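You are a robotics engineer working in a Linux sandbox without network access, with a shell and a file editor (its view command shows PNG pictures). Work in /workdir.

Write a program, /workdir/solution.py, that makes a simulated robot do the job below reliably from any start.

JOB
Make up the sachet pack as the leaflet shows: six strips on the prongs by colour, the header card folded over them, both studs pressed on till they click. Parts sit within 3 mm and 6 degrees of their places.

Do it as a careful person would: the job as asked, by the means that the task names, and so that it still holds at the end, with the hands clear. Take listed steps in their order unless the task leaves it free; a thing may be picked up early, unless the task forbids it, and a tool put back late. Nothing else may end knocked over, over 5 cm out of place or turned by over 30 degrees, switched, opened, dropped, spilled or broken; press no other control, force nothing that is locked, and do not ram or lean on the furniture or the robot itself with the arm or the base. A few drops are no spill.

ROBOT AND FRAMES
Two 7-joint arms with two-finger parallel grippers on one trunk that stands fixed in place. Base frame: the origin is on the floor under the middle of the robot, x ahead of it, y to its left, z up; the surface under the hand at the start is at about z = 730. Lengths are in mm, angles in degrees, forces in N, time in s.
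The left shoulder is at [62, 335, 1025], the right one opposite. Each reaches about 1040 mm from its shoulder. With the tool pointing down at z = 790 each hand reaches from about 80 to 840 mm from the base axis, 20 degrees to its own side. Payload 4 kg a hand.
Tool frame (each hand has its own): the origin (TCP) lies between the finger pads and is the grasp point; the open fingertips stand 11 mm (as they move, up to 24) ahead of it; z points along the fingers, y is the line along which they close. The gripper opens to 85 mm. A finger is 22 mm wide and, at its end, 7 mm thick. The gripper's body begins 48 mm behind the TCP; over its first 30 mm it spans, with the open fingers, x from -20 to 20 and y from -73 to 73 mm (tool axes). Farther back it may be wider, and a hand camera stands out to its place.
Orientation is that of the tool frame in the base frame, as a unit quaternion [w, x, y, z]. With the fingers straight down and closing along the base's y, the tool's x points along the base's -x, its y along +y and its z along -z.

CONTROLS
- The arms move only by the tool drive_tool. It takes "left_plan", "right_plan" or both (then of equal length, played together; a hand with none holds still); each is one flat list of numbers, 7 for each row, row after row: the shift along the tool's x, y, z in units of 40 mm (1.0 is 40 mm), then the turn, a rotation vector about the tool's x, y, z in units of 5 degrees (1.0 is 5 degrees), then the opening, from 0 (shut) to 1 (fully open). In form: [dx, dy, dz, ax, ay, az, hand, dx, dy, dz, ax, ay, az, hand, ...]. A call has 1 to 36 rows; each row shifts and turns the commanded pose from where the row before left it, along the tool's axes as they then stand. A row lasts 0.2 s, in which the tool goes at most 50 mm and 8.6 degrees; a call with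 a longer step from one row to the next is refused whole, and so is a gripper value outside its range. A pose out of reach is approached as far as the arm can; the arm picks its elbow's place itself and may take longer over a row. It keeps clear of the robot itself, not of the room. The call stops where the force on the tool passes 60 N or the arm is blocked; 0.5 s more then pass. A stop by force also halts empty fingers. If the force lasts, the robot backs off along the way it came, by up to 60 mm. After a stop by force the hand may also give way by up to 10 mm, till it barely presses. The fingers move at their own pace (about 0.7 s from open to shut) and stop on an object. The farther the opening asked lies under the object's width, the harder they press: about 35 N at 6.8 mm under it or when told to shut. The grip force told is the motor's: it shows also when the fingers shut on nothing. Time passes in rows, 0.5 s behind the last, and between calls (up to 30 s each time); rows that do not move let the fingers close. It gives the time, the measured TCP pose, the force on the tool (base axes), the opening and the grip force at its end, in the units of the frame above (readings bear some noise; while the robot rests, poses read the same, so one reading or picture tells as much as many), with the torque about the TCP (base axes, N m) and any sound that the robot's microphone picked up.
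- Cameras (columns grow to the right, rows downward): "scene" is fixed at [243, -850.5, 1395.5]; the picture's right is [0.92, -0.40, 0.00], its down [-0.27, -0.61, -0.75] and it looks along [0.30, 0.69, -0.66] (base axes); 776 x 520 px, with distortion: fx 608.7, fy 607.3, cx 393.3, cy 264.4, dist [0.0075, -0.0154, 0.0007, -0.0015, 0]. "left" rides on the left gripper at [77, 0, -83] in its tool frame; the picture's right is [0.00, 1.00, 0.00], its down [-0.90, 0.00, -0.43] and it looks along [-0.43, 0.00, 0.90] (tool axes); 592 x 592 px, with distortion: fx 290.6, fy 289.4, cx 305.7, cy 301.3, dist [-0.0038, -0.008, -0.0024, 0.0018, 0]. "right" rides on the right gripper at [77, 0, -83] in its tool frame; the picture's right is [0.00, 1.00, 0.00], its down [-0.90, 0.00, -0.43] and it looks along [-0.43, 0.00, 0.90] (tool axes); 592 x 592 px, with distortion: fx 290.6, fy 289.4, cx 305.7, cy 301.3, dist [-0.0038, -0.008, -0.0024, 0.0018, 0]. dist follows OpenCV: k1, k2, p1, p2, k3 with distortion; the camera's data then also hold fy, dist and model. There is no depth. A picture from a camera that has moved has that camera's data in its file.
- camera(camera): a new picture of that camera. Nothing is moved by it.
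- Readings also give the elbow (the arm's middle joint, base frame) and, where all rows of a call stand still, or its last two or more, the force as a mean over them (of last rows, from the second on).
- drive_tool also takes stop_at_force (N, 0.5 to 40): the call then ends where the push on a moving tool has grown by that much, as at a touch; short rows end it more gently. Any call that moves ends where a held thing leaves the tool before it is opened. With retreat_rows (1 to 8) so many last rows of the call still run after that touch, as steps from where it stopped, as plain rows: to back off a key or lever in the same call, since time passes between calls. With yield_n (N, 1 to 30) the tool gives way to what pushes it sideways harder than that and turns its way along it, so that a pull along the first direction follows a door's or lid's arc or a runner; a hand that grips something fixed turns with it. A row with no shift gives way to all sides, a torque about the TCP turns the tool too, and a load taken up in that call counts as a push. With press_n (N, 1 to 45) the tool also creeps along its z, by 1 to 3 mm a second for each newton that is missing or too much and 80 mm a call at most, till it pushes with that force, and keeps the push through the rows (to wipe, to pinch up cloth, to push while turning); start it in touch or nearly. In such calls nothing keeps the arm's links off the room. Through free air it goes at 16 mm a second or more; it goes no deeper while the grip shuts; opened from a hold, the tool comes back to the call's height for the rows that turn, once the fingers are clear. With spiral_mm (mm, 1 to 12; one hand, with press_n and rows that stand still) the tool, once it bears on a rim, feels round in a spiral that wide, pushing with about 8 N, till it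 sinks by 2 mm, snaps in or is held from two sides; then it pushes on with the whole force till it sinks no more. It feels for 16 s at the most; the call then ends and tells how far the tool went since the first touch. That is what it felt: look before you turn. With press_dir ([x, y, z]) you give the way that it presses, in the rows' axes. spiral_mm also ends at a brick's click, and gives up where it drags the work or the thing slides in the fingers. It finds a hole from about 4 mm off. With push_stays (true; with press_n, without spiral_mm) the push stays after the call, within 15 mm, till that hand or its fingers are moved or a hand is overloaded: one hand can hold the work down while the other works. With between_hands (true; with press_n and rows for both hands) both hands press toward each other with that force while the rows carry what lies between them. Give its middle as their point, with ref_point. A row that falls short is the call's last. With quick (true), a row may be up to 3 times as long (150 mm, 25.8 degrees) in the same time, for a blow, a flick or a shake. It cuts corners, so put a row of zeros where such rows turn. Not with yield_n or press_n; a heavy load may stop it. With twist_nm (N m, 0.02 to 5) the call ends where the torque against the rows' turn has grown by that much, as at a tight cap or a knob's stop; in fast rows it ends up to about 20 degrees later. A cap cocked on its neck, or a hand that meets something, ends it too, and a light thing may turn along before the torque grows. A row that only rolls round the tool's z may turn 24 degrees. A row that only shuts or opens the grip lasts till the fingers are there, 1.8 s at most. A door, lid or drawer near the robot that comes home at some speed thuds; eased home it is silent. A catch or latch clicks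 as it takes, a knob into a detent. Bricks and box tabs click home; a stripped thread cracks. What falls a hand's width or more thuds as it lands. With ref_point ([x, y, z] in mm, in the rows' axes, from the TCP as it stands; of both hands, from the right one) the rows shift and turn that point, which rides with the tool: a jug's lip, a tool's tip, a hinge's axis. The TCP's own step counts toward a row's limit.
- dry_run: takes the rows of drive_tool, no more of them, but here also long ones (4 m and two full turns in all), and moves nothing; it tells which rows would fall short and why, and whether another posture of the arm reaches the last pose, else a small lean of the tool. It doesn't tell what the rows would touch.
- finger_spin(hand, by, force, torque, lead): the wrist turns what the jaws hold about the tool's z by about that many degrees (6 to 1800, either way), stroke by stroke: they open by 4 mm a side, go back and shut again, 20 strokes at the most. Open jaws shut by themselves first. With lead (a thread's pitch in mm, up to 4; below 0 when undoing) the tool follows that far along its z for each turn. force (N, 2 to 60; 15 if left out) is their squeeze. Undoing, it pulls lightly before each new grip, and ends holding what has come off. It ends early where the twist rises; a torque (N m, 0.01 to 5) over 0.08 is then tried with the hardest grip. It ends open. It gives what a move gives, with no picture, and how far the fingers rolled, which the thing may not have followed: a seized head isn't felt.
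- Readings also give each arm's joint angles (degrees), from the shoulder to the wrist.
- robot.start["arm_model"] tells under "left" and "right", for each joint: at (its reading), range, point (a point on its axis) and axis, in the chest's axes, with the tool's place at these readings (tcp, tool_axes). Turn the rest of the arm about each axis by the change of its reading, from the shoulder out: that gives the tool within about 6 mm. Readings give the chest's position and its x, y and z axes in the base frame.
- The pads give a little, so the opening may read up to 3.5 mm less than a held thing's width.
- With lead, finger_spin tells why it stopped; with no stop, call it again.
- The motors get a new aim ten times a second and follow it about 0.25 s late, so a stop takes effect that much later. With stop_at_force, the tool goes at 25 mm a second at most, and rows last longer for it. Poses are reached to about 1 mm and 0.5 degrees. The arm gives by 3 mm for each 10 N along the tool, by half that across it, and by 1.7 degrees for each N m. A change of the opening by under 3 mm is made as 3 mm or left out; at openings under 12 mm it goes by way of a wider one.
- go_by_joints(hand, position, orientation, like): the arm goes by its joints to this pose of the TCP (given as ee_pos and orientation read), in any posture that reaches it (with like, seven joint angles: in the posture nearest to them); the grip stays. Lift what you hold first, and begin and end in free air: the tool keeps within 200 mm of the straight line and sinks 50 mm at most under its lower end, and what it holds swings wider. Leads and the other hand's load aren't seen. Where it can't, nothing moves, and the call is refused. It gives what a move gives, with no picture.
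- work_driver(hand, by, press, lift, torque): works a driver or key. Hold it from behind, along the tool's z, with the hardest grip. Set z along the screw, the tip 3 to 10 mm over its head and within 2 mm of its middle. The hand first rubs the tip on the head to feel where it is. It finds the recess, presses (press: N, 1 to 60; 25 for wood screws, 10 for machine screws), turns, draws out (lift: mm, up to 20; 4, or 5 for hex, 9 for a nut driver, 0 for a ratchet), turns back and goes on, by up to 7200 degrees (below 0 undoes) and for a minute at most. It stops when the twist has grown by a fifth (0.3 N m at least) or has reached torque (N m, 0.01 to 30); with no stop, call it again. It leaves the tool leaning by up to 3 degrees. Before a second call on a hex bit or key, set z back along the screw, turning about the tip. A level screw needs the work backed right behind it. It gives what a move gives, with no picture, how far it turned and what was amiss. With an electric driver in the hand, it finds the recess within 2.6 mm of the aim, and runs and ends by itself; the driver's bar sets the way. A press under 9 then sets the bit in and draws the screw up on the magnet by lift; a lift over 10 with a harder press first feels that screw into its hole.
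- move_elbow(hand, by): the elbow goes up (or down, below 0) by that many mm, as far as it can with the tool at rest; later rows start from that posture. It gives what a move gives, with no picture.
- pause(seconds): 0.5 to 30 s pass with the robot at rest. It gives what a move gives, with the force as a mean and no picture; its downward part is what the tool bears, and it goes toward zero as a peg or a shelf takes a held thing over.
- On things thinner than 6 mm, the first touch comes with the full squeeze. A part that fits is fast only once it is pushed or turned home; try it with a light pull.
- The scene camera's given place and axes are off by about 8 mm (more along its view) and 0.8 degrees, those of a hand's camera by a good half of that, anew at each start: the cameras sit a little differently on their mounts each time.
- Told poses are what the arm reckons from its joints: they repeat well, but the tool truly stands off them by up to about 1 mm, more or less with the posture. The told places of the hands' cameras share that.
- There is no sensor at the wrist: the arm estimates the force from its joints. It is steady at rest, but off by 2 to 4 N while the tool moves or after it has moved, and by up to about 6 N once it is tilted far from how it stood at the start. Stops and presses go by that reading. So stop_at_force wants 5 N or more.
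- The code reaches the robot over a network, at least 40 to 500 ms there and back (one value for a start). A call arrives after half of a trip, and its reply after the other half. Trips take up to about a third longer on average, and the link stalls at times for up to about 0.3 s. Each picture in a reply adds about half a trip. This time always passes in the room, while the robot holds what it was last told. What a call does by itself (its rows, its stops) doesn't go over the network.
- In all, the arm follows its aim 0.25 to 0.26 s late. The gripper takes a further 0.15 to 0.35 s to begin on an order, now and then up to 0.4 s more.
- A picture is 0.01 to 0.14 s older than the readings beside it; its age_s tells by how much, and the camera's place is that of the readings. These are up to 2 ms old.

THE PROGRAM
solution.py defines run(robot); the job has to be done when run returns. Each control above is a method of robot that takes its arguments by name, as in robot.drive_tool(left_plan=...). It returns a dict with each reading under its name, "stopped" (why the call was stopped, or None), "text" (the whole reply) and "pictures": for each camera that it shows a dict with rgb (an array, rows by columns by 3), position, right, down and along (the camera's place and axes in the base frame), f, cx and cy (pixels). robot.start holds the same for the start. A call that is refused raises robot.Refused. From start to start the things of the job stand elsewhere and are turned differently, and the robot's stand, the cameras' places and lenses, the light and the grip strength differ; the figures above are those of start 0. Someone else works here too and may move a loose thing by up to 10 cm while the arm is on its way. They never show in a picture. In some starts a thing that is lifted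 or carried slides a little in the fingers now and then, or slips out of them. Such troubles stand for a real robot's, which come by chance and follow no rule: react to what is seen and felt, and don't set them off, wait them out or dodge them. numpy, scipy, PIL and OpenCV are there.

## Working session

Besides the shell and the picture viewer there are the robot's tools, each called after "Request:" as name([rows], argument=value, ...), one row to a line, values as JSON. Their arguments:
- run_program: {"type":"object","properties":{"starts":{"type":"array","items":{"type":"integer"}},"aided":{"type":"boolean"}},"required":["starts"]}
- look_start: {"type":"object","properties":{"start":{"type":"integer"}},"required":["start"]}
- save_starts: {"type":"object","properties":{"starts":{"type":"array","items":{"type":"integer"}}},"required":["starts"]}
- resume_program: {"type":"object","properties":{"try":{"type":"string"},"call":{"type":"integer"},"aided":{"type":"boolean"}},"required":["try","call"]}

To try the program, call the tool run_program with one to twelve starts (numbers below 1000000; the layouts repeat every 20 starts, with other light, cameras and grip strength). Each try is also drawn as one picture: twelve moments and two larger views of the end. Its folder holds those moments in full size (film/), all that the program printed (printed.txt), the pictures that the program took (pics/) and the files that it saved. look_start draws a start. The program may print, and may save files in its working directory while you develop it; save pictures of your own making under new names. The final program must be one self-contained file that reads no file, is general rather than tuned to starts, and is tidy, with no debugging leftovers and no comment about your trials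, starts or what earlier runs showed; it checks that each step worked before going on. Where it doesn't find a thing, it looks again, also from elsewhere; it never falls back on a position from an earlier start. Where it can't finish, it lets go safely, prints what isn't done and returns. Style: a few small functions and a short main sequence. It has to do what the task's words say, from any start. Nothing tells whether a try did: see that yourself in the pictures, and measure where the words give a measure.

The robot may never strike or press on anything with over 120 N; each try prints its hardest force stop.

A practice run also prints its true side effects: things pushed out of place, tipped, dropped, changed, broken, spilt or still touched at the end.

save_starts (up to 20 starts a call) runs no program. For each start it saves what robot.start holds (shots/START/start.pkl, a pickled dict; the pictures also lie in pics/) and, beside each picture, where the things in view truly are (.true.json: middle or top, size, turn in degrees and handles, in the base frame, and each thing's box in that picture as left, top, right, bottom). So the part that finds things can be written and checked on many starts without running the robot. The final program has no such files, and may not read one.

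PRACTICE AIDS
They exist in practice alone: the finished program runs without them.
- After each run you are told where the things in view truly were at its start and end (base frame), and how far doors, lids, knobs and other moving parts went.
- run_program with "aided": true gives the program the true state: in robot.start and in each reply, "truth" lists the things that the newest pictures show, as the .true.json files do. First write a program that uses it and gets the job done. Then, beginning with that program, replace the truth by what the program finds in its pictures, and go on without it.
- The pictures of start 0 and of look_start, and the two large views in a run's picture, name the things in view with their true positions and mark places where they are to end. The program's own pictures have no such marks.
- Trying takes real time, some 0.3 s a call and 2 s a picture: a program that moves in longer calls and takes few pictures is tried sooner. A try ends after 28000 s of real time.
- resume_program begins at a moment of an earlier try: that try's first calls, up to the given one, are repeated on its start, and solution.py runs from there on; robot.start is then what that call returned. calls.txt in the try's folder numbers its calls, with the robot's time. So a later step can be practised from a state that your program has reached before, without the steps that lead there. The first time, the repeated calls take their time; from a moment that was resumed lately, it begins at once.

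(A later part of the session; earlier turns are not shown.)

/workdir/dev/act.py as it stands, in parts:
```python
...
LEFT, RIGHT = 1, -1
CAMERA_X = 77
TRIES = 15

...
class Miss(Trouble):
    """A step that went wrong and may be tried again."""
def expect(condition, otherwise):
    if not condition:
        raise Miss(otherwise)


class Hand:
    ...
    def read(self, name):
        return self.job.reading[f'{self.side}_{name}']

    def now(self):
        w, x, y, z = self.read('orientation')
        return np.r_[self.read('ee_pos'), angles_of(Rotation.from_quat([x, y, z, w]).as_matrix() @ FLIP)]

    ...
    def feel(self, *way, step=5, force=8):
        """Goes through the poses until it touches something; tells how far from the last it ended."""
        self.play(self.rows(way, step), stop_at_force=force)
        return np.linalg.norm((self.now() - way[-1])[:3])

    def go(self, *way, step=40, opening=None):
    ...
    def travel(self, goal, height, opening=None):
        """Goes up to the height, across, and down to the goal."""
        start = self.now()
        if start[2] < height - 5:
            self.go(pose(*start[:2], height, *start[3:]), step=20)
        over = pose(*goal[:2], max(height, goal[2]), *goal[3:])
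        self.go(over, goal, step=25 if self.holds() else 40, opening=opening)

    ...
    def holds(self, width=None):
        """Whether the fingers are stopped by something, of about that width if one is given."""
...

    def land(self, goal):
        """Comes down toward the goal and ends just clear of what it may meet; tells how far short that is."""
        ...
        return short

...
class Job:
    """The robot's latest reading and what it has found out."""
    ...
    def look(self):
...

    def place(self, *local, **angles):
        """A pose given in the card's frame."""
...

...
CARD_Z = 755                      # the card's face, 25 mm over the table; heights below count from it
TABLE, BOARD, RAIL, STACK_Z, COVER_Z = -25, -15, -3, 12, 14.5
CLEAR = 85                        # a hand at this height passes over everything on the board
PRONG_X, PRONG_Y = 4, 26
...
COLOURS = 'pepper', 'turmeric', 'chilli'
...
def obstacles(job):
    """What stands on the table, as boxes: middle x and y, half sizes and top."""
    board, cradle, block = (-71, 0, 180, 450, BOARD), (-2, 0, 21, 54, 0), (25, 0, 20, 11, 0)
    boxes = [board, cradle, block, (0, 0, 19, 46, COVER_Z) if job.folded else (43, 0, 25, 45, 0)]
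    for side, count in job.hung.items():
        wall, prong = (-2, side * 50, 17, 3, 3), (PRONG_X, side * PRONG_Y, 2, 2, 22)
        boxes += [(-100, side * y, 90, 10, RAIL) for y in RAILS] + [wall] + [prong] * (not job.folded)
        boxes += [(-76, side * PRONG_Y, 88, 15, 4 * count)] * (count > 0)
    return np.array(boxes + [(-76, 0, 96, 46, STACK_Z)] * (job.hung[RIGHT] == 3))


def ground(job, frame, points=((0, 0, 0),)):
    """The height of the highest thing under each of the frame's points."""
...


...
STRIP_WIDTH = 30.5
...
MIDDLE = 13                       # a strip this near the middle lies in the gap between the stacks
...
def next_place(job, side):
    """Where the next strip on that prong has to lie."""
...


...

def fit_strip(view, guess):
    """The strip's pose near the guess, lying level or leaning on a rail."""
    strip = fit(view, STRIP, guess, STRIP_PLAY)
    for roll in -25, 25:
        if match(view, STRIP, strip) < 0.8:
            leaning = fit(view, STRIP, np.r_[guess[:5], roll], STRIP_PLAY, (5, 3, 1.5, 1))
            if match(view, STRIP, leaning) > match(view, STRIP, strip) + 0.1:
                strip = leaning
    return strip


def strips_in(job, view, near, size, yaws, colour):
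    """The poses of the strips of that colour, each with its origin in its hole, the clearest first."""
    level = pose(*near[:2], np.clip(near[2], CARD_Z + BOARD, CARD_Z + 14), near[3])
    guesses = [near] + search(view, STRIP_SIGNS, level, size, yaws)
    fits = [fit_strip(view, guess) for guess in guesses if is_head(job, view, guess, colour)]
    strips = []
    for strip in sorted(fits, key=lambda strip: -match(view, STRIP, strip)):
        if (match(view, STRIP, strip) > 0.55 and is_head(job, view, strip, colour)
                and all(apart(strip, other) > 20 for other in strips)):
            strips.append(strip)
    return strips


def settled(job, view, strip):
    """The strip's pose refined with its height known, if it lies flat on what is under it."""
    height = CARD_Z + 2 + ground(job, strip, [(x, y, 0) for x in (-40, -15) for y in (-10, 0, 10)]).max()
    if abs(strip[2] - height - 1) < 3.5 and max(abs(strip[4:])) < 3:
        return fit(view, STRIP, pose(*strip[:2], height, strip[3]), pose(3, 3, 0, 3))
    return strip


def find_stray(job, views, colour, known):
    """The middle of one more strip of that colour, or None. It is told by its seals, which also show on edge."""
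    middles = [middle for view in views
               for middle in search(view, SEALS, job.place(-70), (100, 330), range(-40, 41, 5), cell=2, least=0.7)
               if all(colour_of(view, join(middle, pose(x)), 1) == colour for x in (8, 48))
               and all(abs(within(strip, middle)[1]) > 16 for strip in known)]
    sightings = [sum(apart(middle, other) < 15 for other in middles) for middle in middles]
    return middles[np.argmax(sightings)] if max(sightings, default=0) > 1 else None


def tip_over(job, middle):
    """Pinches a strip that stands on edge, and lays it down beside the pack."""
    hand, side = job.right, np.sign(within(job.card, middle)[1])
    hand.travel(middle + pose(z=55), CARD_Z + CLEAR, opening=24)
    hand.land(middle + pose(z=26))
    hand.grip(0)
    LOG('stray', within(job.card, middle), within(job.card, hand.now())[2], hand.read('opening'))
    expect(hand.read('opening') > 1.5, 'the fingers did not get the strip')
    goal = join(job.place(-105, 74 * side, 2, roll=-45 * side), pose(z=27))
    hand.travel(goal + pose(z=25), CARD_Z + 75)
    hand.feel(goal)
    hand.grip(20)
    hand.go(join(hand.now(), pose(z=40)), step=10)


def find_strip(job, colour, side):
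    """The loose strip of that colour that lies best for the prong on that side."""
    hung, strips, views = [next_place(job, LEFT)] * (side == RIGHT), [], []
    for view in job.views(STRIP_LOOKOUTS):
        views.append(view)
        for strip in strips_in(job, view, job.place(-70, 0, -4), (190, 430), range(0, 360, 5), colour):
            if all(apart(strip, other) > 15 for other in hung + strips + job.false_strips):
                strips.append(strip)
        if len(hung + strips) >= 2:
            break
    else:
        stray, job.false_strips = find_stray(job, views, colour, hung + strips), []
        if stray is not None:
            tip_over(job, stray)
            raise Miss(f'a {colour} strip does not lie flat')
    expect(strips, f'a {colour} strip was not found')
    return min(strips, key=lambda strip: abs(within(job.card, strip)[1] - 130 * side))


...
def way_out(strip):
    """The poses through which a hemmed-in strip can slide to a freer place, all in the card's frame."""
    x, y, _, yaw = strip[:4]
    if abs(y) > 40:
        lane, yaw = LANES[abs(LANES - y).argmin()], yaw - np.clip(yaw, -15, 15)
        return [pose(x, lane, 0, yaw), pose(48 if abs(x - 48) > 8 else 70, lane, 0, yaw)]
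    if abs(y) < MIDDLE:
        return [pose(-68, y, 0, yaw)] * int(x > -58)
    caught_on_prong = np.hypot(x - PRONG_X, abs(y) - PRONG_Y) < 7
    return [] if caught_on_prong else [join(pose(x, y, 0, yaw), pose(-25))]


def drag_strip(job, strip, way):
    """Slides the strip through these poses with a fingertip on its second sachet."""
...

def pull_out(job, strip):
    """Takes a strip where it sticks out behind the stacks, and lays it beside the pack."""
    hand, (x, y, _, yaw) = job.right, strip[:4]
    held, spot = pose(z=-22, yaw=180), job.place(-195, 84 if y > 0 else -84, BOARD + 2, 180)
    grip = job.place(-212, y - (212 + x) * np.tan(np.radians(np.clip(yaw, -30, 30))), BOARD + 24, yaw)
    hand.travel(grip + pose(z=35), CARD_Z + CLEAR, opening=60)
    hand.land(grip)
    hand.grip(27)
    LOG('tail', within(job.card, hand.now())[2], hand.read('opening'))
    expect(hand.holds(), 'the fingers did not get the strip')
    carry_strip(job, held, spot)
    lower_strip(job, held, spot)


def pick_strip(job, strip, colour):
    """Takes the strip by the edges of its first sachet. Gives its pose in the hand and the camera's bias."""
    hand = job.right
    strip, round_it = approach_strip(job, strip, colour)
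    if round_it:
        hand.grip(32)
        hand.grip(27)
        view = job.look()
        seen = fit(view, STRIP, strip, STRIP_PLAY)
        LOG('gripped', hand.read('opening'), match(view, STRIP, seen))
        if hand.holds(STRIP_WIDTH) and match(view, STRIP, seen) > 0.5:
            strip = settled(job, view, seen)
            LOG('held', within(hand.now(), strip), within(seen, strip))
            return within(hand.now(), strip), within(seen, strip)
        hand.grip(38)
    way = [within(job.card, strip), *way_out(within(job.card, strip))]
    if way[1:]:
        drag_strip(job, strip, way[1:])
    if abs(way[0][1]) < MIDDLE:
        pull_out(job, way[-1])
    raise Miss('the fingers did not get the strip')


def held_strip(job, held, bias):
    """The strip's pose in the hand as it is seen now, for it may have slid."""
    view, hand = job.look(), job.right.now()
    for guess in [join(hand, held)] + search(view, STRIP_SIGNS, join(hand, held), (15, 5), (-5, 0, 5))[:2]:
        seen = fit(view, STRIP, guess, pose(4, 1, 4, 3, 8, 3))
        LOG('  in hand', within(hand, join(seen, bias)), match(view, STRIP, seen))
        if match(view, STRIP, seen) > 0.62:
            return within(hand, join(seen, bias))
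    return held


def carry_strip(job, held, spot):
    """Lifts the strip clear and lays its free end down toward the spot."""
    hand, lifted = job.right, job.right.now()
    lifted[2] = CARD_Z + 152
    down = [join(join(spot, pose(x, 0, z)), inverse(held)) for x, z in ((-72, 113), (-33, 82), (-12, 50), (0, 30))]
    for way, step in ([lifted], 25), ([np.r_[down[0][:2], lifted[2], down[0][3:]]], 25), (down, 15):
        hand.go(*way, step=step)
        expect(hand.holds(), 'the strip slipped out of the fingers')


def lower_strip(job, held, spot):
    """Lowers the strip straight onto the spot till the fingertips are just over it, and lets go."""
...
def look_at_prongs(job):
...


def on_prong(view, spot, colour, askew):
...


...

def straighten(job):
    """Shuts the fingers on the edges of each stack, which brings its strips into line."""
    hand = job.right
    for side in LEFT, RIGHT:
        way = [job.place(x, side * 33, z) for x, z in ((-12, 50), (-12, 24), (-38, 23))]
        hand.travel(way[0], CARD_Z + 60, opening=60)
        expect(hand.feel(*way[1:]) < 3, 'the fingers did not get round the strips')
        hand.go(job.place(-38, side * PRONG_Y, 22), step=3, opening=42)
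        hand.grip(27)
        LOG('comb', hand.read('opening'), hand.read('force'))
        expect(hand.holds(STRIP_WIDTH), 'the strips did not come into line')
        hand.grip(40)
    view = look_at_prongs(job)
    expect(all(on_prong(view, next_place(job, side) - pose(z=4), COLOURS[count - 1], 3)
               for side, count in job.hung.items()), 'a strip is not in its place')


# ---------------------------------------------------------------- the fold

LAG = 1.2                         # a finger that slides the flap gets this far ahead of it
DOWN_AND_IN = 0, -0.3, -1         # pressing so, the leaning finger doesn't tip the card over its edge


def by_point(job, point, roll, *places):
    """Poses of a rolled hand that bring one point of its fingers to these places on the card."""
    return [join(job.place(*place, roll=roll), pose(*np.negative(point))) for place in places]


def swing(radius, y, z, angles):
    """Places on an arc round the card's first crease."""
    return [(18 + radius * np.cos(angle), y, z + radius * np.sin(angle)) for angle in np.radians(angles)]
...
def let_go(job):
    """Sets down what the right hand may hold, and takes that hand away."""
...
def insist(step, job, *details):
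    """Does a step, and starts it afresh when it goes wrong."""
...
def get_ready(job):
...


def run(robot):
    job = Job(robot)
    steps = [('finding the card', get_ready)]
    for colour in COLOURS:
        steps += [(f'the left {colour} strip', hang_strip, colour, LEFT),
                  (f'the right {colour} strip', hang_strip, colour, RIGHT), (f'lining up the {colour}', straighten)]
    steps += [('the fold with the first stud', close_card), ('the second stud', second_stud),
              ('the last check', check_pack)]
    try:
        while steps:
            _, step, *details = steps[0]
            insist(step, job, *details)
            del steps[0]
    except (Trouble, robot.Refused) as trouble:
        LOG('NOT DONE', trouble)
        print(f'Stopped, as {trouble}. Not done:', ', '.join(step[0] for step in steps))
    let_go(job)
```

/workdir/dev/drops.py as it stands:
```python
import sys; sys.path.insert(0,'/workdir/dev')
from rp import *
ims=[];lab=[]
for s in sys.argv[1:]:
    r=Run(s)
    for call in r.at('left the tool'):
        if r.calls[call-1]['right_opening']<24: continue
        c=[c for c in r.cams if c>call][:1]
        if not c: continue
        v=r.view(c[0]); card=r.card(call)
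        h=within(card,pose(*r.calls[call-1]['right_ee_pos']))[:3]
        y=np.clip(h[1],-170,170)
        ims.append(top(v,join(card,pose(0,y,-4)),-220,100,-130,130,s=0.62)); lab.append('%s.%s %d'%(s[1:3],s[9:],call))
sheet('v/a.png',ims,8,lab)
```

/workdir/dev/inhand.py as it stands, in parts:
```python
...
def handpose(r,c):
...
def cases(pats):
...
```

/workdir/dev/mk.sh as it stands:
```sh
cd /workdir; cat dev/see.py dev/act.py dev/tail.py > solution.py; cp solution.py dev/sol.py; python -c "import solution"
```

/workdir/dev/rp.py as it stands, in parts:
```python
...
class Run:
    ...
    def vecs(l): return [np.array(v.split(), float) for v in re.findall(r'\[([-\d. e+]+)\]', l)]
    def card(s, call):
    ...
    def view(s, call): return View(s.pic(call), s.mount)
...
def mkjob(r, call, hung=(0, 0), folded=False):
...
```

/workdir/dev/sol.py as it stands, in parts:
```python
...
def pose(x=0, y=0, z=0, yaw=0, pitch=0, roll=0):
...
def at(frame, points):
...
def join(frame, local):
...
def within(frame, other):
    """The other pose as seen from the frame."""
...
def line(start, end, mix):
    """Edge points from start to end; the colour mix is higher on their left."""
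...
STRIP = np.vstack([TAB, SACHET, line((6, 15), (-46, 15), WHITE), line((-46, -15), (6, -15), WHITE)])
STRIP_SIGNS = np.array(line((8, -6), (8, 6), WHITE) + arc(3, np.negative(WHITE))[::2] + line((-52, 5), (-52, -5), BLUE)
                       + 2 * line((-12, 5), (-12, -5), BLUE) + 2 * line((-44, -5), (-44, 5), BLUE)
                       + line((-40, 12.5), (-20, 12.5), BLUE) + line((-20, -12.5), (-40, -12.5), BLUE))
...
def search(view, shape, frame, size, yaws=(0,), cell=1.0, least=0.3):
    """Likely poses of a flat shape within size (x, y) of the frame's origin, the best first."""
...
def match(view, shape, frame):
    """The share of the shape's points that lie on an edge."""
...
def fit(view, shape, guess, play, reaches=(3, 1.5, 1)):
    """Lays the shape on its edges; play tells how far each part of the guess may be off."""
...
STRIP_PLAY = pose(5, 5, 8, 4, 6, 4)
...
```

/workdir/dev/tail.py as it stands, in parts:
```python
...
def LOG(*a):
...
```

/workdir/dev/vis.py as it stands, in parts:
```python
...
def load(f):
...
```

```bash
cd /workdir && cat > dev/t1.py <<'E'
import sys,time; sys.path.insert(0,'/workdir/dev')
from inhand import *
def fit2(view, guess, play=STRIP_PLAY, piv=15, P=15):
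    strip, middle = fit(view, STRIP, guess, play), at(guess, (-piv, 0, 0))
    for lean in (guess[4], -25), (guess[4], 25), (-P, guess[5]), (P, guess[5]):
        if match(view, STRIP, strip) < 0.8:
            leaning = fit(view, STRIP, join(pose(*middle, guess[3], *lean), pose(piv)), play, (5, 3, 1.5, 1))
            if match(view, STRIP, leaning) > match(view, STRIP, strip) + 0.1:
                strip = leaning
    return strip
n=0
for r,c,held,bias in cases(['028_*','027_*','021_*']):
    v=r.view(c); hand=handpose(r,c); g=join(hand,held); n+=1
    a=fit(v,STRIP,g,pose(4,1,4,3,8,3)); b=fit2(v,g,pose(4,1,4,3,8,3))
    d=within(hand,join(b,bias))-held
    if not np.allclose(a,b) or abs(d[:3]).max()>1.5 or abs(d[4])>4: print(r.dir[-12:],c,d,round(match(v,STRIP,a),2),round(match(v,STRIP,b),2))
print(n)
for name,cs in (('028_start205',(159,161,165)),('027_start2',(184,186,190,203,205))):
    r=Run(name)
    for c in cs:
        l=[l for l in r.log if int(l.split()[0] if l else 0)<=c and ' strip [' in l][-1]
        g=join(r.card(c),r.vecs(l)[0]); v=r.view(c)
        for P in (15,22):
            b=fit2(v,g,P=P); print(c,within(r.card(c),g),'->',within(r.card(c),b),round(match(v,STRIP,b),2))
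E
python dev/t1.py | sed -e 's/  */ /g'
```

```text
028_start205 145 [ -0.95 -0.27 5.03 -0.52 -18.09 -0.66] 0.58 0.85
028_start205 169 [ -6.12 -0.67 4.53 -0.99 -13.32 3.24] 0.61 0.75
028_start205 189 [-0.13 -0.13 2.37 -0.13 -5.4 0.05] 0.78 0.78
028_start206 39 [-0.01 -0.5 1.72 -0.1 -3.45 -0.06] 0.77 0.77
028_start208 169 [ 0.06 0.16 2.61 0.13 -5.3 0.31] 0.79 0.79
s/027_start2 390 [ 0.33 -0.02 2.23 0.17 -6.26 0.44] 0.8 0.8
s/027_start4 70 [ 0.3 -0.01 2.34 -0.34 -6.38 -0.78] 0.74 0.74
s/027_start5 207 [-0.35 -0.06 1.77 -0.09 -3.12 0.06] 0.84 0.84
021_start119 40 [ 0.16 -0.29 2.31 -0.13 -5. -0.07] 0.78 0.78
021_start119 146 [ -1.1 0.17 6.67 -0.33 -17.65 -0.63] 0.85 0.85
171
159 [ 2.82 23.88 13.26 -1.63 9.53 0.13] -> [ 2.63 23.97 13.62 -1.46 9.56 0.16] 0.67
159 [ 2.82 23.88 13.26 -1.63 9.53 0.13] -> [ 2.63 23.97 13.62 -1.46 9.56 0.16] 0.67
161 [ 1.34 23.93 14.55 -2.49 6.85 -0.4 ] -> [ -5.45 24.37 22.93 -2.18 -11.81 0.22] 0.83
161 [ 1.34 23.93 14.55 -2.49 6.85 -0.4 ] -> [ -5.43 24.38 22.93 -2.17 -11.83 0.09] 0.83
165 [ 1.34 23.93 14.55 -2.49 6.85 -0.4 ] -> [ -4.94 24.88 22.13 -1.84 -13.29 -0.63] 0.77
165 [ 1.34 23.93 14.55 -2.49 6.85 -0.4 ] -> [ -4.94 24.88 22.13 -1.84 -13.29 -0.63] 0.77
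184 [-18.42 -24.03 17.79 1.6 8.47 0.43] -> [-18.72 -24.11 18.32 1.53 8.98 0.55] 0.66
184 [-18.42 -24.03 17.79 1.6 8.47 0.43] -> [-18.72 -24.11 18.32 1.53 8.98 0.55] 0.66
186 [-19.36 -24.14 17.24 1.77 6.46 1.15] -> [-19.37 -24.15 17.27 1.76 6.46 1.22] 0.64
186 [-19.36 -24.14 17.24 1.77 6.46 1.15] -> [-19.37 -24.15 17.27 1.76 6.46 1.22] 0.64
190 [-19.36 -24.14 17.24 1.77 6.46 1.15] -> [-14.26 -23.3 10.44 2.1 -0.86 1.61] 0.69
190 [-19.36 -24.14 17.24 1.77 6.46 1.15] -> [-14.26 -23.3 10.44 2.1 -0.86 1.61] 0.69
203 [-34.26 -22.96 10. 1.97 0. 0. ] -> [-34.97 -23.07 11.74 1.87 0.62 -0.28] 0.8
203 [-34.26 -22.96 10. 1.97 0. 0. ] -> [-34.97 -23.07 11.74 1.87 0.62 -0.28] 0.8
205 [-38.94 -23.47 15.97 2.26 3.56 -0.55] -> [-39.11 -23.5 16.15 2.26 3.73 -0.61] 0.72
205 [-38.94 -23.47 15.97 2.26 3.56 -0.55] -> [-39.11 -23.5 16.15 2.26 3.73 -0.61] 0.72
```

```bash
cd /workdir && python - <<'E'
s=open('dev/act.py').read()
old=s[s.index("def fit_strip(view, guess):"):s.index("def strips_in(")]
new='''def fit_strip(view, guess, play=STRIP_PLAY):
    """The strip's pose near the guess, level or leaning to any side."""
    strip, middle = fit(view, STRIP, guess, play), at(guess, (-15, 0, 0))
    for lean in (guess[4], -25), (guess[4], 25), (-15, guess[5]), (15, guess[5]):
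        if match(view, STRIP, strip) < 0.8:
            leaning = fit(view, STRIP, join(pose(*middle, guess[3], *lean), pose(15)), play, (5, 3, 1.5, 1))
            if match(view, STRIP, leaning) > match(view, STRIP, strip) + 0.1:
                strip = leaning
    return strip


'''
s=s.replace(old,new)
old=s[s.index("def held_strip(job, held, bias):"):s.index("def carry_strip(")]
new='''def held_strip(job, held, bias):
    """The strip's pose in the hand as it is seen now, for it may have slid."""
    view, hand = job.look(), job.right.now()
    guesses = [join(hand, held)] + search(view, STRIP_SIGNS, join(hand, held), (15, 5), (-5, 0, 5))[:2]
    fits = [fit_strip(view, guess, pose(4, 1, 4, 3, 8, 3)) for guess in guesses]
    seen = max(fits, key=lambda seen: match(view, STRIP, seen) + 0.1 * (seen is fits[0]))
    LOG('  in hand', within(hand, join(seen, bias)), match(view, STRIP, seen))
    return within(hand, join(seen, bias)) if match(view, STRIP, seen) > 0.62 else held


'''
s=s.replace(old,new)
open('dev/act.py','w').write(s)
E
sh dev/mk.sh; cat > dev/t2.py <<'E'
import sys,time; sys.path.insert(0,'/workdir/dev')
from inhand import *
def flat(job, view, strip):
    height = CARD_Z + 2 + ground(job, strip, [(x, y, 0) for x in (-40, -15) for y in (-10, 0, 10)]).max()
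    eye, middle = view.picture['position'], at(strip, (-20, 0, 0))
    middle = eye + (middle - eye) * (height - eye[2]) / (middle[2] - eye[2])
    return fit(view, STRIP, join(pose(*middle, strip[3]), pose(20)), pose(3, 3, 0, 3))
for d in sorted(glob.glob('/workdir/runs/02[5678]_*')):
    r=Run(d); n=0
    for i,l in enumerate(r.log):
        if 'on prong' in l and float(l.split()[-2])>0.6 and 'RETRY' not in r.log[i+1] and not any('comb' in x for x in r.log[i-5:i] if x and int(x.split()[0])>int(l.split()[0])-6): n+=1
        if ' strip [' in l[:14]:
            g=r.vecs(l)[0]
            if g[4]==0 and g[5]==0: continue
            c=int(l.split()[0]); j=mkjob(r,c,((n+1)//2,n//2)); v=r.view(c); s=join(j.card,g)
            f=flat(j,v,s); a,b=match(v,STRIP,s),match(v,STRIP,f)
            if b>a-0.06: print(d[-10:],c,n,g.round(0),within(j.card,f)[:4].round(0),round(a,2),round(b,2))
E
python dev/t2.py | sed -e 's/  */ /g' -e 's/\. / /g' | head -50
```

```text
025_start6 147 2 [-76 -21 9 -49 2 -6.] [-76 -22 6 -49.] 0.89 0.88
025_start6 149 2 [-77 -20 8 -49 2 -6.] [-75 -22 6 -48.] 0.86 0.86
026_start4 101 1 [-52 85 -11 -0 1 -6.] [-51 85 -13 -0.] 1.0 1.0
027_start2 184 5 [-18 -24 18 2 8 0.] [-14 -23 10 1.] 0.66 0.73
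027_start2 186 5 [-19 -24 17 2 6 1.] [-14 -23 10 1.] 0.64 0.77
027_start2 205 5 [-39 -23 16 2 4 -1.] [-34 -23 10 2.] 0.71 0.8
027_start5 142 3 [ 53 -147 -12 50 4 3.] [ 53 -147 -13 50.] 1.0 1.0
027_start6 141 3 [10 6 10 42 2 7.] [12 7 6 41.] 0.89 0.89
027_start6 210 5 [ -8 -114 2 20 0 5.] [ -6 -113 -1 20.] 1.0 0.99
```

```bash
cd /workdir && python - <<'E'
s=open('dev/act.py').read()
def swap(a,b,new):
    global s
    i=s.index(a); j=s.index(b,i); s=s[:i]+new+s[j:]
def rep(a,b):
    global s
    assert s.count(a)==1,(a,s.count(a)); s=s.replace(a,b)
swap("def settled(","def find_stray(",'''def settled(job, view, strip):
    """The strip's pose refined with its height known, if it lies flat on what is under it."""
    height = CARD_Z + 2 + ground(job, strip, [(x, y, 0) for x in (-40, -15) for y in (-10, 0, 10)]).max()
    eye, middle = view.picture['position'], at(strip, (-20, 0, 0))
    middle += (middle - eye) * (height - middle[2]) / (middle[2] - eye[2])
    flat = fit(view, STRIP, join(pose(*middle, strip[3]), pose(20)), pose(3, 3, 0, 3))
    nearly_flat = abs(strip[2] - height - 1) < 3.5 and max(abs(strip[4:])) < 3
    return flat if nearly_flat or match(view, STRIP, flat) > match(view, STRIP, strip) + 0.04 else strip


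''')
rep("(job.hung[RIGHT] == 3)","(sum(job.hung.values()) == 6)")
rep("""    hung, strips, views = [next_place(job, LEFT)] * (side == RIGHT), [], []
""","""    hung, strips, views = [next_place(job, -side)] * (job.hung[-side] > job.hung[side]), [], []
""")
swap("def pull_out(","def pick_strip(",'''def pull_out(job, strip):
    """Takes a strip where it sticks out behind the stacks, draws it out and lays it beside the pack."""
    hand, (x, y, _, yaw) = job.right, strip[:4]
    held, spot = pose(z=-22, yaw=180), job.place(-195, 84 if y > 0 else -84, BOARD + 2, 180)
    grip = job.place(-212, y - (212 + x) * np.tan(np.radians(np.clip(yaw, -30, 30))), BOARD + 24, yaw)
    hand.travel(grip + pose(z=35), CARD_Z + CLEAR, opening=60)
    hand.land(grip)
    hand.grip(27)
    LOG('tail', within(job.card, hand.now())[2], hand.read('opening'))
    expect(hand.holds(), 'the fingers did not get the strip')
    drawn = -212 - max(x + 180, 0)
    hand.go(job.place(drawn, within(job.card, grip)[1], 12), job.place(drawn, within(job.card, spot)[1], 25), step=10)
    carry_strip(job, held, spot)
    lower_strip(job, held, spot)
    straighten(job)


''')
swap("def straighten(","# ---------------------------------------------------------------- the fold",'''def straighten(job):
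    """Shuts the fingers on the edges of each stack, which brings its strips into line."""
    hand, first = job.right, -38 if job.folded else -12
    for side in filter(job.hung.get, job.hung):
        way = [job.place(x, side * 33, z) for x, z in ((first, 50), (first, 24), (-38, 23))]
        hand.travel(way[0], CARD_Z + 60, opening=60)
        expect(hand.feel(*way[1:]) < 3, 'the fingers did not get round the strips')
        hand.go(job.place(-38, side * PRONG_Y, 22), step=3, opening=42)
        hand.grip(27)
        LOG('comb', hand.read('opening'), hand.read('force'))
        expect(hand.holds(STRIP_WIDTH), 'the strips did not come into line')
        hand.grip(40)


def hang_pair(job, colour):
    """Hangs a strip of that colour on each prong, and sees that both lie straight."""
    count = COLOURS.index(colour) + 1
    for side in LEFT, RIGHT:
        if job.hung[side] < count:
            insist(hang_strip, job, colour, side)
    try:
        straighten(job)
    finally:
        view = look_at_prongs(job)
        for side in LEFT, RIGHT:
            job.hung[side] -= not on_prong(view, next_place(job, side) - pose(z=4), colour, 3)
    expect(min(job.hung.values()) == count, 'a strip is not in its place')


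''')
swap("    steps = [('finding the card'","    try:\n        while steps",'''    steps = [('finding the card', get_ready), *[(f'the {colour} strips', hang_pair, colour) for colour in COLOURS],
             ('the fold with the first stud', close_card), ('the second stud', second_stud),
             ('lining up the strips', straighten), ('the last check', check_pack)]
''')
open('dev/act.py','w').write(s)
E
cat dev/exp.py | head -30; grep -n "calls.txt" -r dev/*.py | head; sed -n 210,214p runs/027_start2/calls.txt | cut -c1-150
```

```text
def run(robot):
    job = Job(robot); hand = job.right
    get_ready(job)
    rng = np.random.default_rng()
    for k in range(4):
        for _ in range(12):
            try:
                studs = find_studs(job, RIGHT_LOOKOUTS, 1, in_reach)
                expect(studs, 'none')
                LOG('truth', [(t['centre'], t['yaw'], t.get('tilt')) for t in robot.calls[-1]['truth'] if 'stud' in t['name'] and t['centre'][1] < job.card[1]])
                pick_stud(job, studs[0]); break
            except Miss as miss:
                LOG('RETRY', miss); let_go(job)
        put_stud_aside(job, *TIPPING)
        spot = join(free_spot(job), pose(0, -3, STUD_FACE + STUD_GRIP, -90))
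        hand.travel(spot, CARD_Z + 60, opening=30); hand.grip(0)
        put_stud_aside(job, rng.uniform(-200, 40))
        let_go(job)
210 293.4 s drive_tool
211 294.5 s drive_tool
212 295.7 s drive_tool
213 297.6 s drive_tool
214 298.4 s go_by_joints
```

```bash
cd /workdir && python - <<'E'
s=open('dev/act.py').read()
def rep(a,b):
    global s
    assert s.count(a)==1,(a,s.count(a)); s=s.replace(a,b)
rep("""    drawn = -212 - max(x + 180, 0)
    hand.go(job.place(drawn, within(job.card, grip)[1], 12), job.place(drawn, within(job.card, spot)[1], 25), step=10)
""","""    hand.go(join(hand.now(), pose(-np.clip(x + 170, 0, 110), 0, 4)), step=10)
""")
rep("""        expect(hand.holds(STRIP_WIDTH), 'the strips did not come into line')
        hand.grip(40)
""","""        in_line = hand.holds(STRIP_WIDTH)
        hand.grip(hand.read('opening') + 10)
        expect(in_line, 'the strips did not come into line')
""")
open('dev/act.py','w').write(s)
E
cat > dev/mkexp.py <<'E'
"""python dev/mkexp.py RUN:CALL:hungL:hungR ... -> solution.py that resumes there and hangs the current pair"""
import sys; sys.path.insert(0,'/workdir/dev')
from rp import *
states={}
for a in sys.argv[1:]:
    name,c,l,rr=a.split(':'); c=int(c); r=Run(name); j=mkjob(r,c)
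    states[round(r.calls[c-1]['time'])]=dict(mount=list(map(float,j.mount)),card=list(map(float,j.card)),wood=list(map(float,j.wood)),hung=(int(l),int(rr)))
exp='''

STATES = %r
def run(robot):
    job = Job(robot)
    s = STATES[min(STATES, key=lambda t: abs(t - robot.start['time']))]
    job.mount, job.card, job.wood = np.array(s['mount']), np.array(s['card']), np.array(s['wood'])
    job.hung = {LEFT: s['hung'][0], RIGHT: s['hung'][1]}
    try:
        insist(hang_pair, job, COLOURS[min(s['hung'])])
    except Trouble as t:
        LOG('NOT DONE', t); print('NOT DONE', t)
    let_go(job)
''' % states
open('/workdir/solution.py','w').write(open('dev/see.py').read()+open('dev/act.py').read().replace('TRIES = 15','TRIES = 8')+exp+open('dev/tail.py').read())
E
sh dev/mk.sh; for a in 027_start2:214 026_start1:59 026_start2:138 026_start4:60 026_start5:239; do n=${a%:*}; c=${a#*:}; sed -n "$((c-2)),$((c+2))p" runs/$n/calls.txt | cut -d' ' -f1,4 | paste -sd' '; done
```

```text
212 drive_tool 213 drive_tool 214 go_by_joints 215 drive_tool 216 camera
57 drive_tool 58 drive_tool 59 drive_tool 60 drive_tool 61 go_by_joints
136 drive_tool 137 drive_tool 138 drive_tool 139 drive_tool 140 go_by_joints
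58 drive_tool 59 drive_tool 60 drive_tool 61 drive_tool 62 go_by_joints
237 drive_tool 238 drive_tool 239 drive_tool 240 drive_tool 241 go_by_joints
```

```bash
cd /workdir && python dev/mkexp.py 027_start2:214:3:2 026_start1:61:1:0 026_start2:140:1:1 026_start4:62:1:0 026_start5:241:2:2 && grep -o "[0-9]*: {'mount" solution.py
```

```text
298: {'mount
83: {'mount
208: {'mount
90: {'mount
416: {'mount
```

Request:
resume_program(try="027_start2", call=214, aided=true)

```text
start 2: the program ran to its end; ended at 533 s after 157 calls; force stops 0; side effects: none; picture: runs/029_start2/film.png
truly, at the start (base frame, mm): pepper strip middle [450.0, -105.0, 754.0], turned -90.0 degrees; pepper strip middle [450.0, -423.0, 754.0], turned -90.0 degrees; turmeric strip middle [450.0, -37.0, 754.0], turned -90.0 degrees; turmeric strip middle [450.0, -491.0, 754.0], turned -90.0 degrees; chilli strip middle [450.0, 31.0, 754.0], turned -90.0 degrees; chilli strip middle [450.0, -355.0, 754.0], turned -90.0 degrees; fastener stud middle [547.0, -106.0, 746.0], turned -56.0 degrees; fastener stud middle [528.0, -307.0, 746.0], turned 30.0 degrees; header card front middle [526.0, -230.0, 755.0], turned to -0.0 degrees (shut 90.0, open 0.0); header card middle [476.0, -230.0, 764.0], turned -90.0 degrees; header card spine middle [501.0, -230.0, 755.0], turned to -0.0 degrees (shut 90.0, open 0.0); second sachet of the other chilli strip middle [402.0, -355.0, 754.0], turned to 0.0 degrees (shut -60.0, open 60.0); second sachet of the other pepper strip middle [402.0, -423.0, 754.0], turned to 0.0 degrees (shut -60.0, open 60.0); sachet pack leaflet middle [739.0, -182.0, 863.0], turned -81.0 degrees; third sachet of the other chilli strip middle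 [362.0, -355.0, 754.0], turned to -0.0 degrees (shut -60.0, open 60.0); sachet pack work board middle [405.0, -230.0, 744.0], turned -90.0 degrees
truly, at the end (base frame, mm): pepper strip middle [460.0, -203.0, 758.0], turned -91.0 degrees; pepper strip middle [460.0, -260.0, 760.0], turned -75.0 degrees; turmeric strip middle [460.0, -203.0, 762.0], turned -92.0 degrees; turmeric strip middle [462.0, -265.0, 763.0], turned -63.0 degrees; chilli strip middle [461.0, -203.0, 766.0], turned -92.0 degrees; chilli strip middle [461.0, -256.0, 769.0], turned -91.0 degrees; fastener stud middle [547.0, -106.0, 746.0], turned -56.0 degrees; fastener stud middle [537.0, -307.0, 746.0], turned 32.0 degrees; second sachet of the other chilli strip middle [413.0, -255.0, 764.0], turned to 1.2 degrees (shut -60.0, open 60.0); second sachet of the first chilli strip middle [412.0, -201.0, 765.0], turned to -0.1 degrees (shut -60.0, open 60.0); second sachet of the first turmeric strip middle [412.0, -201.0, 761.0], turned to -0.1 degrees (shut -60.0, open 60.0); second sachet of the other turmeric strip middle [418.0, -286.0, 759.0], turned to 3.2 degrees (shut -60.0, open 60.0); second sachet of the other pepper strip middle [413.0, -272.0, 757.0], turned to 3.2 degrees (shut -60.0, open 60.0); header card middle [476.0, -230.0, 764.0], turned -90.0 degrees; third sachet of the first chilli strip middle [372.0, -200.0, 765.0], turned to 0.0 degrees (shut -60.0, open 60.0); third sachet of the other chilli strip middle [373.0, -255.0, 760.0], turned to -3.4 degrees (shut -60.0, open 60.0)
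truly, parts that move: header card front turns from 90 (shut) to 0 (open) degrees: -0 at the start, -0 to -0 on the way, -0 at the end; header card spine turns from 90 (shut) to 0 (open) degrees: -0 at the start, -0 to -0 on the way, -0 at the end; second sachet of the other chilli strip turns from -60 (shut) to 60 (open) degrees: 0 at the start, -20 to 59.9 on the way, 1.2 at the end; second sachet of the other pepper strip turns from -60 (shut) to 60 (open) degrees: 0 at the start, -7.2 to 57.5 on the way, 3.2 at the end; third sachet of the other chilli strip turns from -60 (shut) to 60 (open) degrees: -0 at the start, -9.2 to 23.8 on the way, -3.4 at the end; kitchen scale tare button slides from 0 (shut) to 2 (open) mm: -0 at the start, -0 to -0 on the way, -0 at the end; second sachet of the first pepper strip turns from -60 (shut) to 60 (open) degrees: 0 at the start, -0.8 to 57.6 on the way, -0.1 at the end; third sachet of the first pepper strip turns from -60 (shut) to 60 (open) degrees: -0 at the start, -9.6 to 16.1 on the way, -0 at the end
NOT DONE the strip is not on its prong
retries 8 injected 0
```

Request:
resume_program(try="026_start1", call=61, aided=true)

```text
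start 1: the program ran to its end; ended at 276 s after 131 calls; force stops 0; side effects: none; picture: runs/030_start1/film.png
truly, at the start (base frame, mm): pepper strip middle [450.0, -105.0, 754.0], turned -90.0 degrees; pepper strip middle [450.0, -423.0, 754.0], turned -90.0 degrees; turmeric strip middle [450.0, -37.0, 754.0], turned -90.0 degrees; turmeric strip middle [450.0, -491.0, 754.0], turned -90.0 degrees; chilli strip middle [450.0, 31.0, 754.0], turned -90.0 degrees; chilli strip middle [450.0, -355.0, 754.0], turned -90.0 degrees; fastener stud middle [545.0, -147.0, 746.0], turned 171.0 degrees; fastener stud middle [542.0, -300.0, 746.0], turned -173.0 degrees; header card middle [476.0, -230.0, 764.0], turned -90.0 degrees; second sachet of the first chilli strip middle [402.0, 31.0, 754.0], turned to 0.0 degrees (shut -60.0, open 60.0); second sachet of the other chilli strip middle [402.0, -355.0, 754.0], turned to 0.0 degrees (shut -60.0, open 60.0); third sachet of the first chilli strip middle [362.0, 31.0, 754.0], turned to -0.0 degrees (shut -60.0, open 60.0); header card spine middle [501.0, -230.0, 755.0], turned to -0.0 degrees (shut 90.0, open 0.0); third sachet of the other chilli strip middle [362.0, -355.0, 754.0], turned to -0.0 degrees (shut -60.0, open 60.0); header card front middle [526.0, -230.0, 755.0], turned to -0.0 degrees (shut 90.0, open 0.0); second sachet of the other pepper strip middle [402.0, -423.0, 754.0], turned to 0.0 degrees (shut -60.0, open 60.0)
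truly, at the end (base frame, mm): pepper strip middle [460.0, -200.0, 762.0], turned -107.0 degrees; pepper strip middle [379.0, -231.0, 742.0], turned -91.0 degrees; turmeric strip middle [450.0, -37.0, 754.0], turned -90.0 degrees; turmeric strip middle [450.0, -491.0, 754.0], turned -90.0 degrees; chilli strip middle [450.0, 31.0, 754.0], turned -90.0 degrees; chilli strip middle [450.0, -355.0, 754.0], turned -90.0 degrees; fastener stud middle [545.0, -147.0, 746.0], turned 171.0 degrees; fastener stud middle [542.0, -300.0, 746.0], turned -173.0 degrees; header card middle [476.0, -230.0, 764.0], turned -90.0 degrees; second sachet of the first pepper strip middle [414.0, -188.0, 756.0], turned to -3.7 degrees (shut -60.0, open 60.0); header card spine middle [501.0, -230.0, 755.0], turned to -0.0 degrees (shut 90.0, open 0.0); header card front middle [526.0, -230.0, 755.0], turned to -0.0 degrees (shut 90.0, open 0.0); third sachet of the first pepper strip middle [375.0, -178.0, 751.0], turned to 5.4 degrees (shut -60.0, open 60.0); sachet pack work board middle [405.0, -230.0, 744.0], turned -90.0 degrees; second sachet of the other chilli strip middle [402.0, -355.0, 754.0], turned to 0.0 degrees (shut -60.0, open 60.0); third sachet of the other chilli strip middle [362.0, -355.0, 754.0], turned to -0.0 degrees (shut -60.0, open 60.0)
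truly, parts that move: second sachet of the first chilli strip turns from -60 (shut) to 60 (open) degrees: 0 at the start, 0 to 0 on the way, 0 at the end; second sachet of the other chilli strip turns from -60 (shut) to 60 (open) degrees: 0 at the start, 0 to 0 on the way, 0 at the end; third sachet of the first chilli strip turns from -60 (shut) to 60 (open) degrees: -0 at the start, -0 to -0 on the way, -0 at the end; header card spine turns from 90 (shut) to 0 (open) degrees: -0 at the start, -0 to -0 on the way, -0 at the end; third sachet of the other chilli strip turns from -60 (shut) to 60 (open) degrees: -0 at the start, -0 to -0 on the way, -0 at the end; header card front turns from 90 (shut) to 0 (open) degrees: -0 at the start, -0 to -0 on the way, -0 at the end; second sachet of the other pepper strip turns from -60 (shut) to 60 (open) degrees: 0 at the start, -22.9 to 56.5 on the way, 0 at the end; kitchen scale tare button slides from 0 (shut) to 2 (open) mm: -0 at the start, -0 to -0 on the way, -0 at the end
NOT DONE the right arm did not get through
retries 8 injected 0
```

Request:
resume_program(try="026_start2", call=140, aided=true)

```text
start 2: the program ran to its end; ended at 408 s after 124 calls; force stops 0; side effects: none; picture: runs/031_start2/film.png
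truly, at the start (base frame, mm): pepper strip middle [450.0, -105.0, 754.0], turned -90.0 degrees; pepper strip middle [450.0, -423.0, 754.0], turned -90.0 degrees; turmeric strip middle [450.0, -37.0, 754.0], turned -90.0 degrees; turmeric strip middle [450.0, -491.0, 754.0], turned -90.0 degrees; chilli strip middle [450.0, 31.0, 754.0], turned -90.0 degrees; chilli strip middle [450.0, -355.0, 754.0], turned -90.0 degrees; fastener stud middle [547.0, -106.0, 746.0], turned -56.0 degrees; fastener stud middle [528.0, -307.0, 746.0], turned 30.0 degrees; header card front middle [526.0, -230.0, 755.0], turned to -0.0 degrees (shut 90.0, open 0.0); header card middle [476.0, -230.0, 764.0], turned -90.0 degrees; header card spine middle [501.0, -230.0, 755.0], turned to -0.0 degrees (shut 90.0, open 0.0); second sachet of the other chilli strip middle [402.0, -355.0, 754.0], turned to 0.0 degrees (shut -60.0, open 60.0); second sachet of the other pepper strip middle [402.0, -423.0, 754.0], turned to 0.0 degrees (shut -60.0, open 60.0); sachet pack leaflet middle [739.0, -182.0, 863.0], turned -81.0 degrees; third sachet of the other chilli strip middle [362.0, -355.0, 754.0], turned to -0.0 degrees (shut -60.0, open 60.0); sachet pack work board middle [405.0, -230.0, 744.0], turned -90.0 degrees
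truly, at the end (base frame, mm): pepper strip middle [460.0, -201.0, 758.0], turned -105.0 degrees; pepper strip middle [461.0, -260.0, 759.0], turned -82.0 degrees; turmeric strip middle [376.0, -231.0, 742.0], turned -91.0 degrees; turmeric strip middle [450.0, -491.0, 754.0], turned -90.0 degrees; chilli strip middle [450.0, 31.0, 754.0], turned -90.0 degrees; chilli strip middle [450.0, -355.0, 754.0], turned -90.0 degrees; fastener stud middle [547.0, -106.0, 746.0], turned -56.0 degrees; fastener stud middle [528.0, -307.0, 746.0], turned 30.0 degrees; second sachet of the other pepper strip middle [413.0, -267.0, 757.0], turned to -1.2 degrees (shut -60.0, open 60.0); header card middle [476.0, -231.0, 764.0], turned -90.0 degrees; second sachet of the first pepper strip middle [414.0, -188.0, 758.0], turned to -0.3 degrees (shut -60.0, open 60.0); third sachet of the other pepper strip middle [374.0, -272.0, 757.0], turned to -0.0 degrees (shut -60.0, open 60.0); header card spine middle [501.0, -231.0, 755.0], turned to -0.0 degrees (shut 90.0, open 0.0); third sachet of the first pepper strip middle [376.0, -178.0, 754.0], turned to 11.0 degrees (shut -60.0, open 60.0); last sachet of the other pepper strip middle [334.0, -277.0, 757.0], turned to 0.0 degrees (shut -60.0, open 60.0); header card front middle [526.0, -231.0, 755.0], turned to -0.0 degrees (shut 90.0, open 0.0)
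truly, parts that move: header card front turns from 90 (shut) to 0 (open) degrees: -0 at the start, -0 to -0 on the way, -0 at the end; header card spine turns from 90 (shut) to 0 (open) degrees: -0 at the start, -0 to -0 on the way, -0 at the end; second sachet of the other chilli strip turns from -60 (shut) to 60 (open) degrees: 0 at the start, 0 to 0 on the way, 0 at the end; second sachet of the other pepper strip turns from -60 (shut) to 60 (open) degrees: 0 at the start, -1.2 to 59 on the way, -1.2 at the end; third sachet of the other chilli strip turns from -60 (shut) to 60 (open) degrees: -0 at the start, -0 to -0 on the way, -0 at the end; kitchen scale tare button slides from 0 (shut) to 2 (open) mm: -0 at the start, -0 to -0 on the way, -0 at the end; second sachet of the first pepper strip turns from -60 (shut) to 60 (open) degrees: 0 at the start, -3.3 to 58.8 on the way, -0.3 at the end; third sachet of the first pepper strip turns from -60 (shut) to 60 (open) degrees: -0 at the start, -9.5 to 16.6 on the way, 11 at the end
NOT DONE the right arm did not get through
retries 8 injected 0
```

```bash
cd /workdir && for r in 029_start2 030_start1; do echo == $r; grep -vE "follow|in hand|held|gripped|part slipped" runs/$r/log.txt | sed -e 's/  */ /g' -e 's/\.[0-9]*\([] ,]\)/\1/g' -e 's/stopped in row \([0-9]*\) (right hand): the force on the tool changed[^[]*/touch /' | cut -c1-120 | head -34; done; python - <<'E'
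import pickle
c=pickle.load(open('/workdir/runs/030_start1/calls.pkl','rb'))
for i in range(11,22): print(i+1,c[i].get('right_ee_pos'),c[i].get('right_force'),c[i].get('right_joint angles'), [l for l in c[i]['text'].split('\n') if ':' not in l or 'short' in l or 'reach' in l][:2])
E
```

```text
== 029_start2
4 strip [-13 -0 12 0 -4 -17 ] 0 None
7 * [] touch [395, -231, 776]
7 drag [-13 -0 12 0 -4 -17 ] 21 [-68 -0 0 0 0 0 ]
13 tail 9 26.90
13 RETRY the fingers did not get the strip
22 RETRY the strip is no longer where it was
43 stray [-132 -14 0 0 0 0] 25 4.00
46 * [] touch [372, -323, 779]
48 RETRY a chilli strip does not lie flat
55 strip [-21 -85 -8 4 0 14] 1 None
58 * [] touch [388, -322, 768]
58 drag [-21 -85 -8 4 0 14] 13 [ 48 -86 0 0 0 0]
59 RETRY the fingers did not get the strip
66 strip [ 45 -82 -13 3 0 0 ] 1 [-34 0 22 0 0 0]
68 strip [ 45 -82 -13 3 0 0 ] 1 [-34 -0 22 0 0 0]
82 on prong [ 2 -0 0 -0 0 0 ] 0 chilli
82 RETRY the strip is not on its prong
88 on prong [ 2 -0 0 -0 0 0 ] 0 chilli
90 strip [ 3 -25 17 0 -4 -10] 0 [-26 -3 16 0 4 10 ]
92 strip [ 3 -25 16 0 -5 -10] 0 [-14 -3 16 1 5 10]
102 * [] touch [466, -260, 789]
106 on prong [ 3 -1 0 -1 0 0 ] 0 chilli
106 RETRY the strip is not on its prong
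112 on prong [ 3 -1 0 -1 0 0 ] 0 chilli
114 strip [ 3 -26 19 -0 -5 -4] 0 [-33 -0 17 0 0 0 ]
116 strip [ 3 -26 19 -0 -7 -3] 0 [-33 -0 19 -0 0 -0 ]
129 on prong [ 1 -0 0 -0 0 0 ] 0 chilli
129 RETRY the strip is not on its prong
135 on prong [ 1 -0 0 -0 0 0 ] 0 chilli
137 strip [ 3 -26 15 -0 -2 -7] 0 [-21 -2 17 0 2 7]
139 strip [ 3 -26 15 -0 -4 -8] 0 [-26 -2 18 0 4 8]
149 * [] touch [464, -257, 790]
153 on prong [ 1 -0 0 -1 0 0 ] 0 chilli
153 RETRY the strip is not on its prong
== 030_start1
4 strip [ -7 -0 5 -0 -16 -1] 0 None
7 * [] touch [401, -231, 767]
7 drag [ -7 -0 5 -0 -16 -1] 12 [-68 -0 0 -0 0 0 ]
13 tail 9 30.00
16 RETRY the right arm did not get through
25 strip [-59 -0 -13 -1 0 0 ] 0 None
29 tail 8 30.00
32 RETRY the right arm did not get through
41 strip [-63 -0 -13 -0 0 0 ] 0 None
45 tail 9 29.60
48 RETRY the right arm did not get through
57 strip [-65 -0 -13 -0 0 0 ] 0 None
61 tail 9 29.60
64 RETRY the right arm did not get through
73 strip [-69 -0 -13 -1 0 0 ] 0 None
77 tail 10 28.50
77 RETRY the fingers did not get the strip
85 strip [-70 -0 -13 -0 0 0 ] 0 None
89 tail 9 30.00
92 RETRY the right arm did not get through
101 strip [-72 0 -13 -0 0 0 ] 0 None
105 tail 9 30.00
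108 RETRY the right arm did not get through
117 strip [-74 0 -13 -0 0 0 ] 0 None
121 tail 8 30.00
124 RETRY the right arm did not get through
129 NOT DONE the right arm did not get through
12 [266.0, -228.2, 764.5] [-1.9, 0.3, -2.1] [-21.0, 72.1, -85.6, 144.8, 82.8, 73.0, 56.8] []
13 [266.0, -228.4, 764.6] [-2.1, 0.6, -2.0] [-20.9, 72.0, -85.5, 144.9, 82.8, 73.0, 56.8] []
14 [266.0, -228.4, 764.6] [-2.2, 0.4, -2.1] [-20.9, 72.0, -85.5, 144.9, 82.8, 73.0, 56.8] ['right hand out of reach, approached as far as the arm can: row 1 (row 1: joint 4 at its end (1 is at the shoulder); short by 10.0 mm and 0.0 degrees)']
15 [263.1, -228.6, 764.5] [-1.2, 0.3, -1.8] [-20.5, 71.9, -85.5, 145.3, 82.9, 72.8, 55.8] ['right hand out of reach, approached as far as the arm can: row 1 (row 1: joint 4 at its end (1 is at the shoulder); short by 7.0 mm and 0.0 degrees)']
16 [262.0, -228.4, 765.2] [-2.2, -1.0, -1.2] [-20.4, 71.8, -85.5, 144.8, 81.9, 72.8, 56.4] ['right hand out of reach, approached as far as the arm can: row 1 (row 1: joint 4 at its end (1 is at the shoulder); short by 8.0 mm and 0.0 degrees)']
17 [263.0, -227.9, 765.0] [-1.1, -2.3, -1.6] [-20.7, 71.9, -85.6, 144.8, 82.2, 72.7, 56.5] []
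18 [263.4, -226.9, 764.8] [-1.4, -0.9, -1.4] [-20.8, 72.0, -85.6, 145.0, 82.6, 72.6, 56.7] []
19 [261.0, -227.6, 840.3] [-1.4, -2.4, -2.0] [-27.2, 60.1, -98.6, 140.9, 64.2, 72.2, 67.2] []
20 [430.1, -250.6, 1049.4] [0.4, -0.7, -1.6] [-37.1, 50.5, -106.0, 92.9, 48.6, 100.3, 114.3] []
21 [430.1, -249.5, 1050.2] [-3.1, -0.1, -1.1] [-35.9, 21.8, -67.0, 92.9, 20.4, 79.0, 146.4] []
22 [416.1, -232.3, 1044.8] [0.2, 0.8, -0.5] [-34.4, 20.5, -67.4, 95.2, 19.4, 77.5, 143.5] []
```

```bash
cd /workdir && python - <<'E'
s=open('dev/act.py').read()
def swap(a,b,new):
    global s
    i=s.index(a); j=s.index(b,i); s=s[:i]+new+s[j:]
def rep(a,b):
    global s
    assert s.count(a)==1,(a,s.count(a)); s=s.replace(a,b)
swap("def pull_out(","def pick_strip(",'''def free_strip(job, strip):
    """Brings a strip that the fingers cannot get round to where they can."""
    local = within(job.card, strip)
    if abs(local[1]) < MIDDLE and abs(local[5]) > 12:
        tip_over(job, join(pose(*strip[:2], CARD_Z, strip[3]), pose(-88)))
    elif way_out(local):
        drag_strip(job, strip, way_out(local))


''')
swap("    way = [within(job.card, strip), *way_out","    raise Miss('the fingers did not get the strip')\n\n\ndef held_strip","    free_strip(job, strip)\n")
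rep("""        return [pose(-68, y, 0, yaw)] * int(x > -58)
""","""        return [pose(x, 0, 0, yaw), pose(62, 0, 0, yaw)]
""")
rep("hand, side = job.right, np.sign(within(job.card, middle)[1])","hand, side = job.right, LEFT if within(job.card, middle)[1] > MIDDLE else RIGHT")
open('dev/act.py','w').write(s)
E
cat > dev/exp.py <<'E'


def run(robot):
    job = Job(robot); rng = np.random.default_rng()
    get_ready(job)
    try:
        for colour in COLOURS:
            for side in LEFT, RIGHT:
                def misplace(job):
                    held, bias = pick_strip(job, find_strip(job, colour, side), colour)
                    spot = job.place(rng.uniform(-25, 5), rng.uniform(-14, 14), rng.uniform(12, 30), rng.uniform(-6, 6))
                    carry_strip(job, held, spot)
                    LOG('GAVE', within(job.card, spot)[:4])
                    job.right.grip(40); let_go(job)
                insist(misplace, job)
                if side == LEFT: insist(hang_strip, job, colour, side)
            insist(hang_pair, job, colour)
    except Trouble as t:
        LOG('NOT DONE', t); print('NOT DONE', t)
    let_go(job)
E
sh dev/mk.sh; (cat dev/see.py; sed 's/^TRIES = 15/TRIES = 8/' dev/act.py; cat dev/exp.py dev/tail.py) > solution.py; sed -i "s/for call in r.at('left the tool'):/for call in r.at('left the tool')+r.at('GAVE'):/" dev/drops.py
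```

```text
(no output)
```

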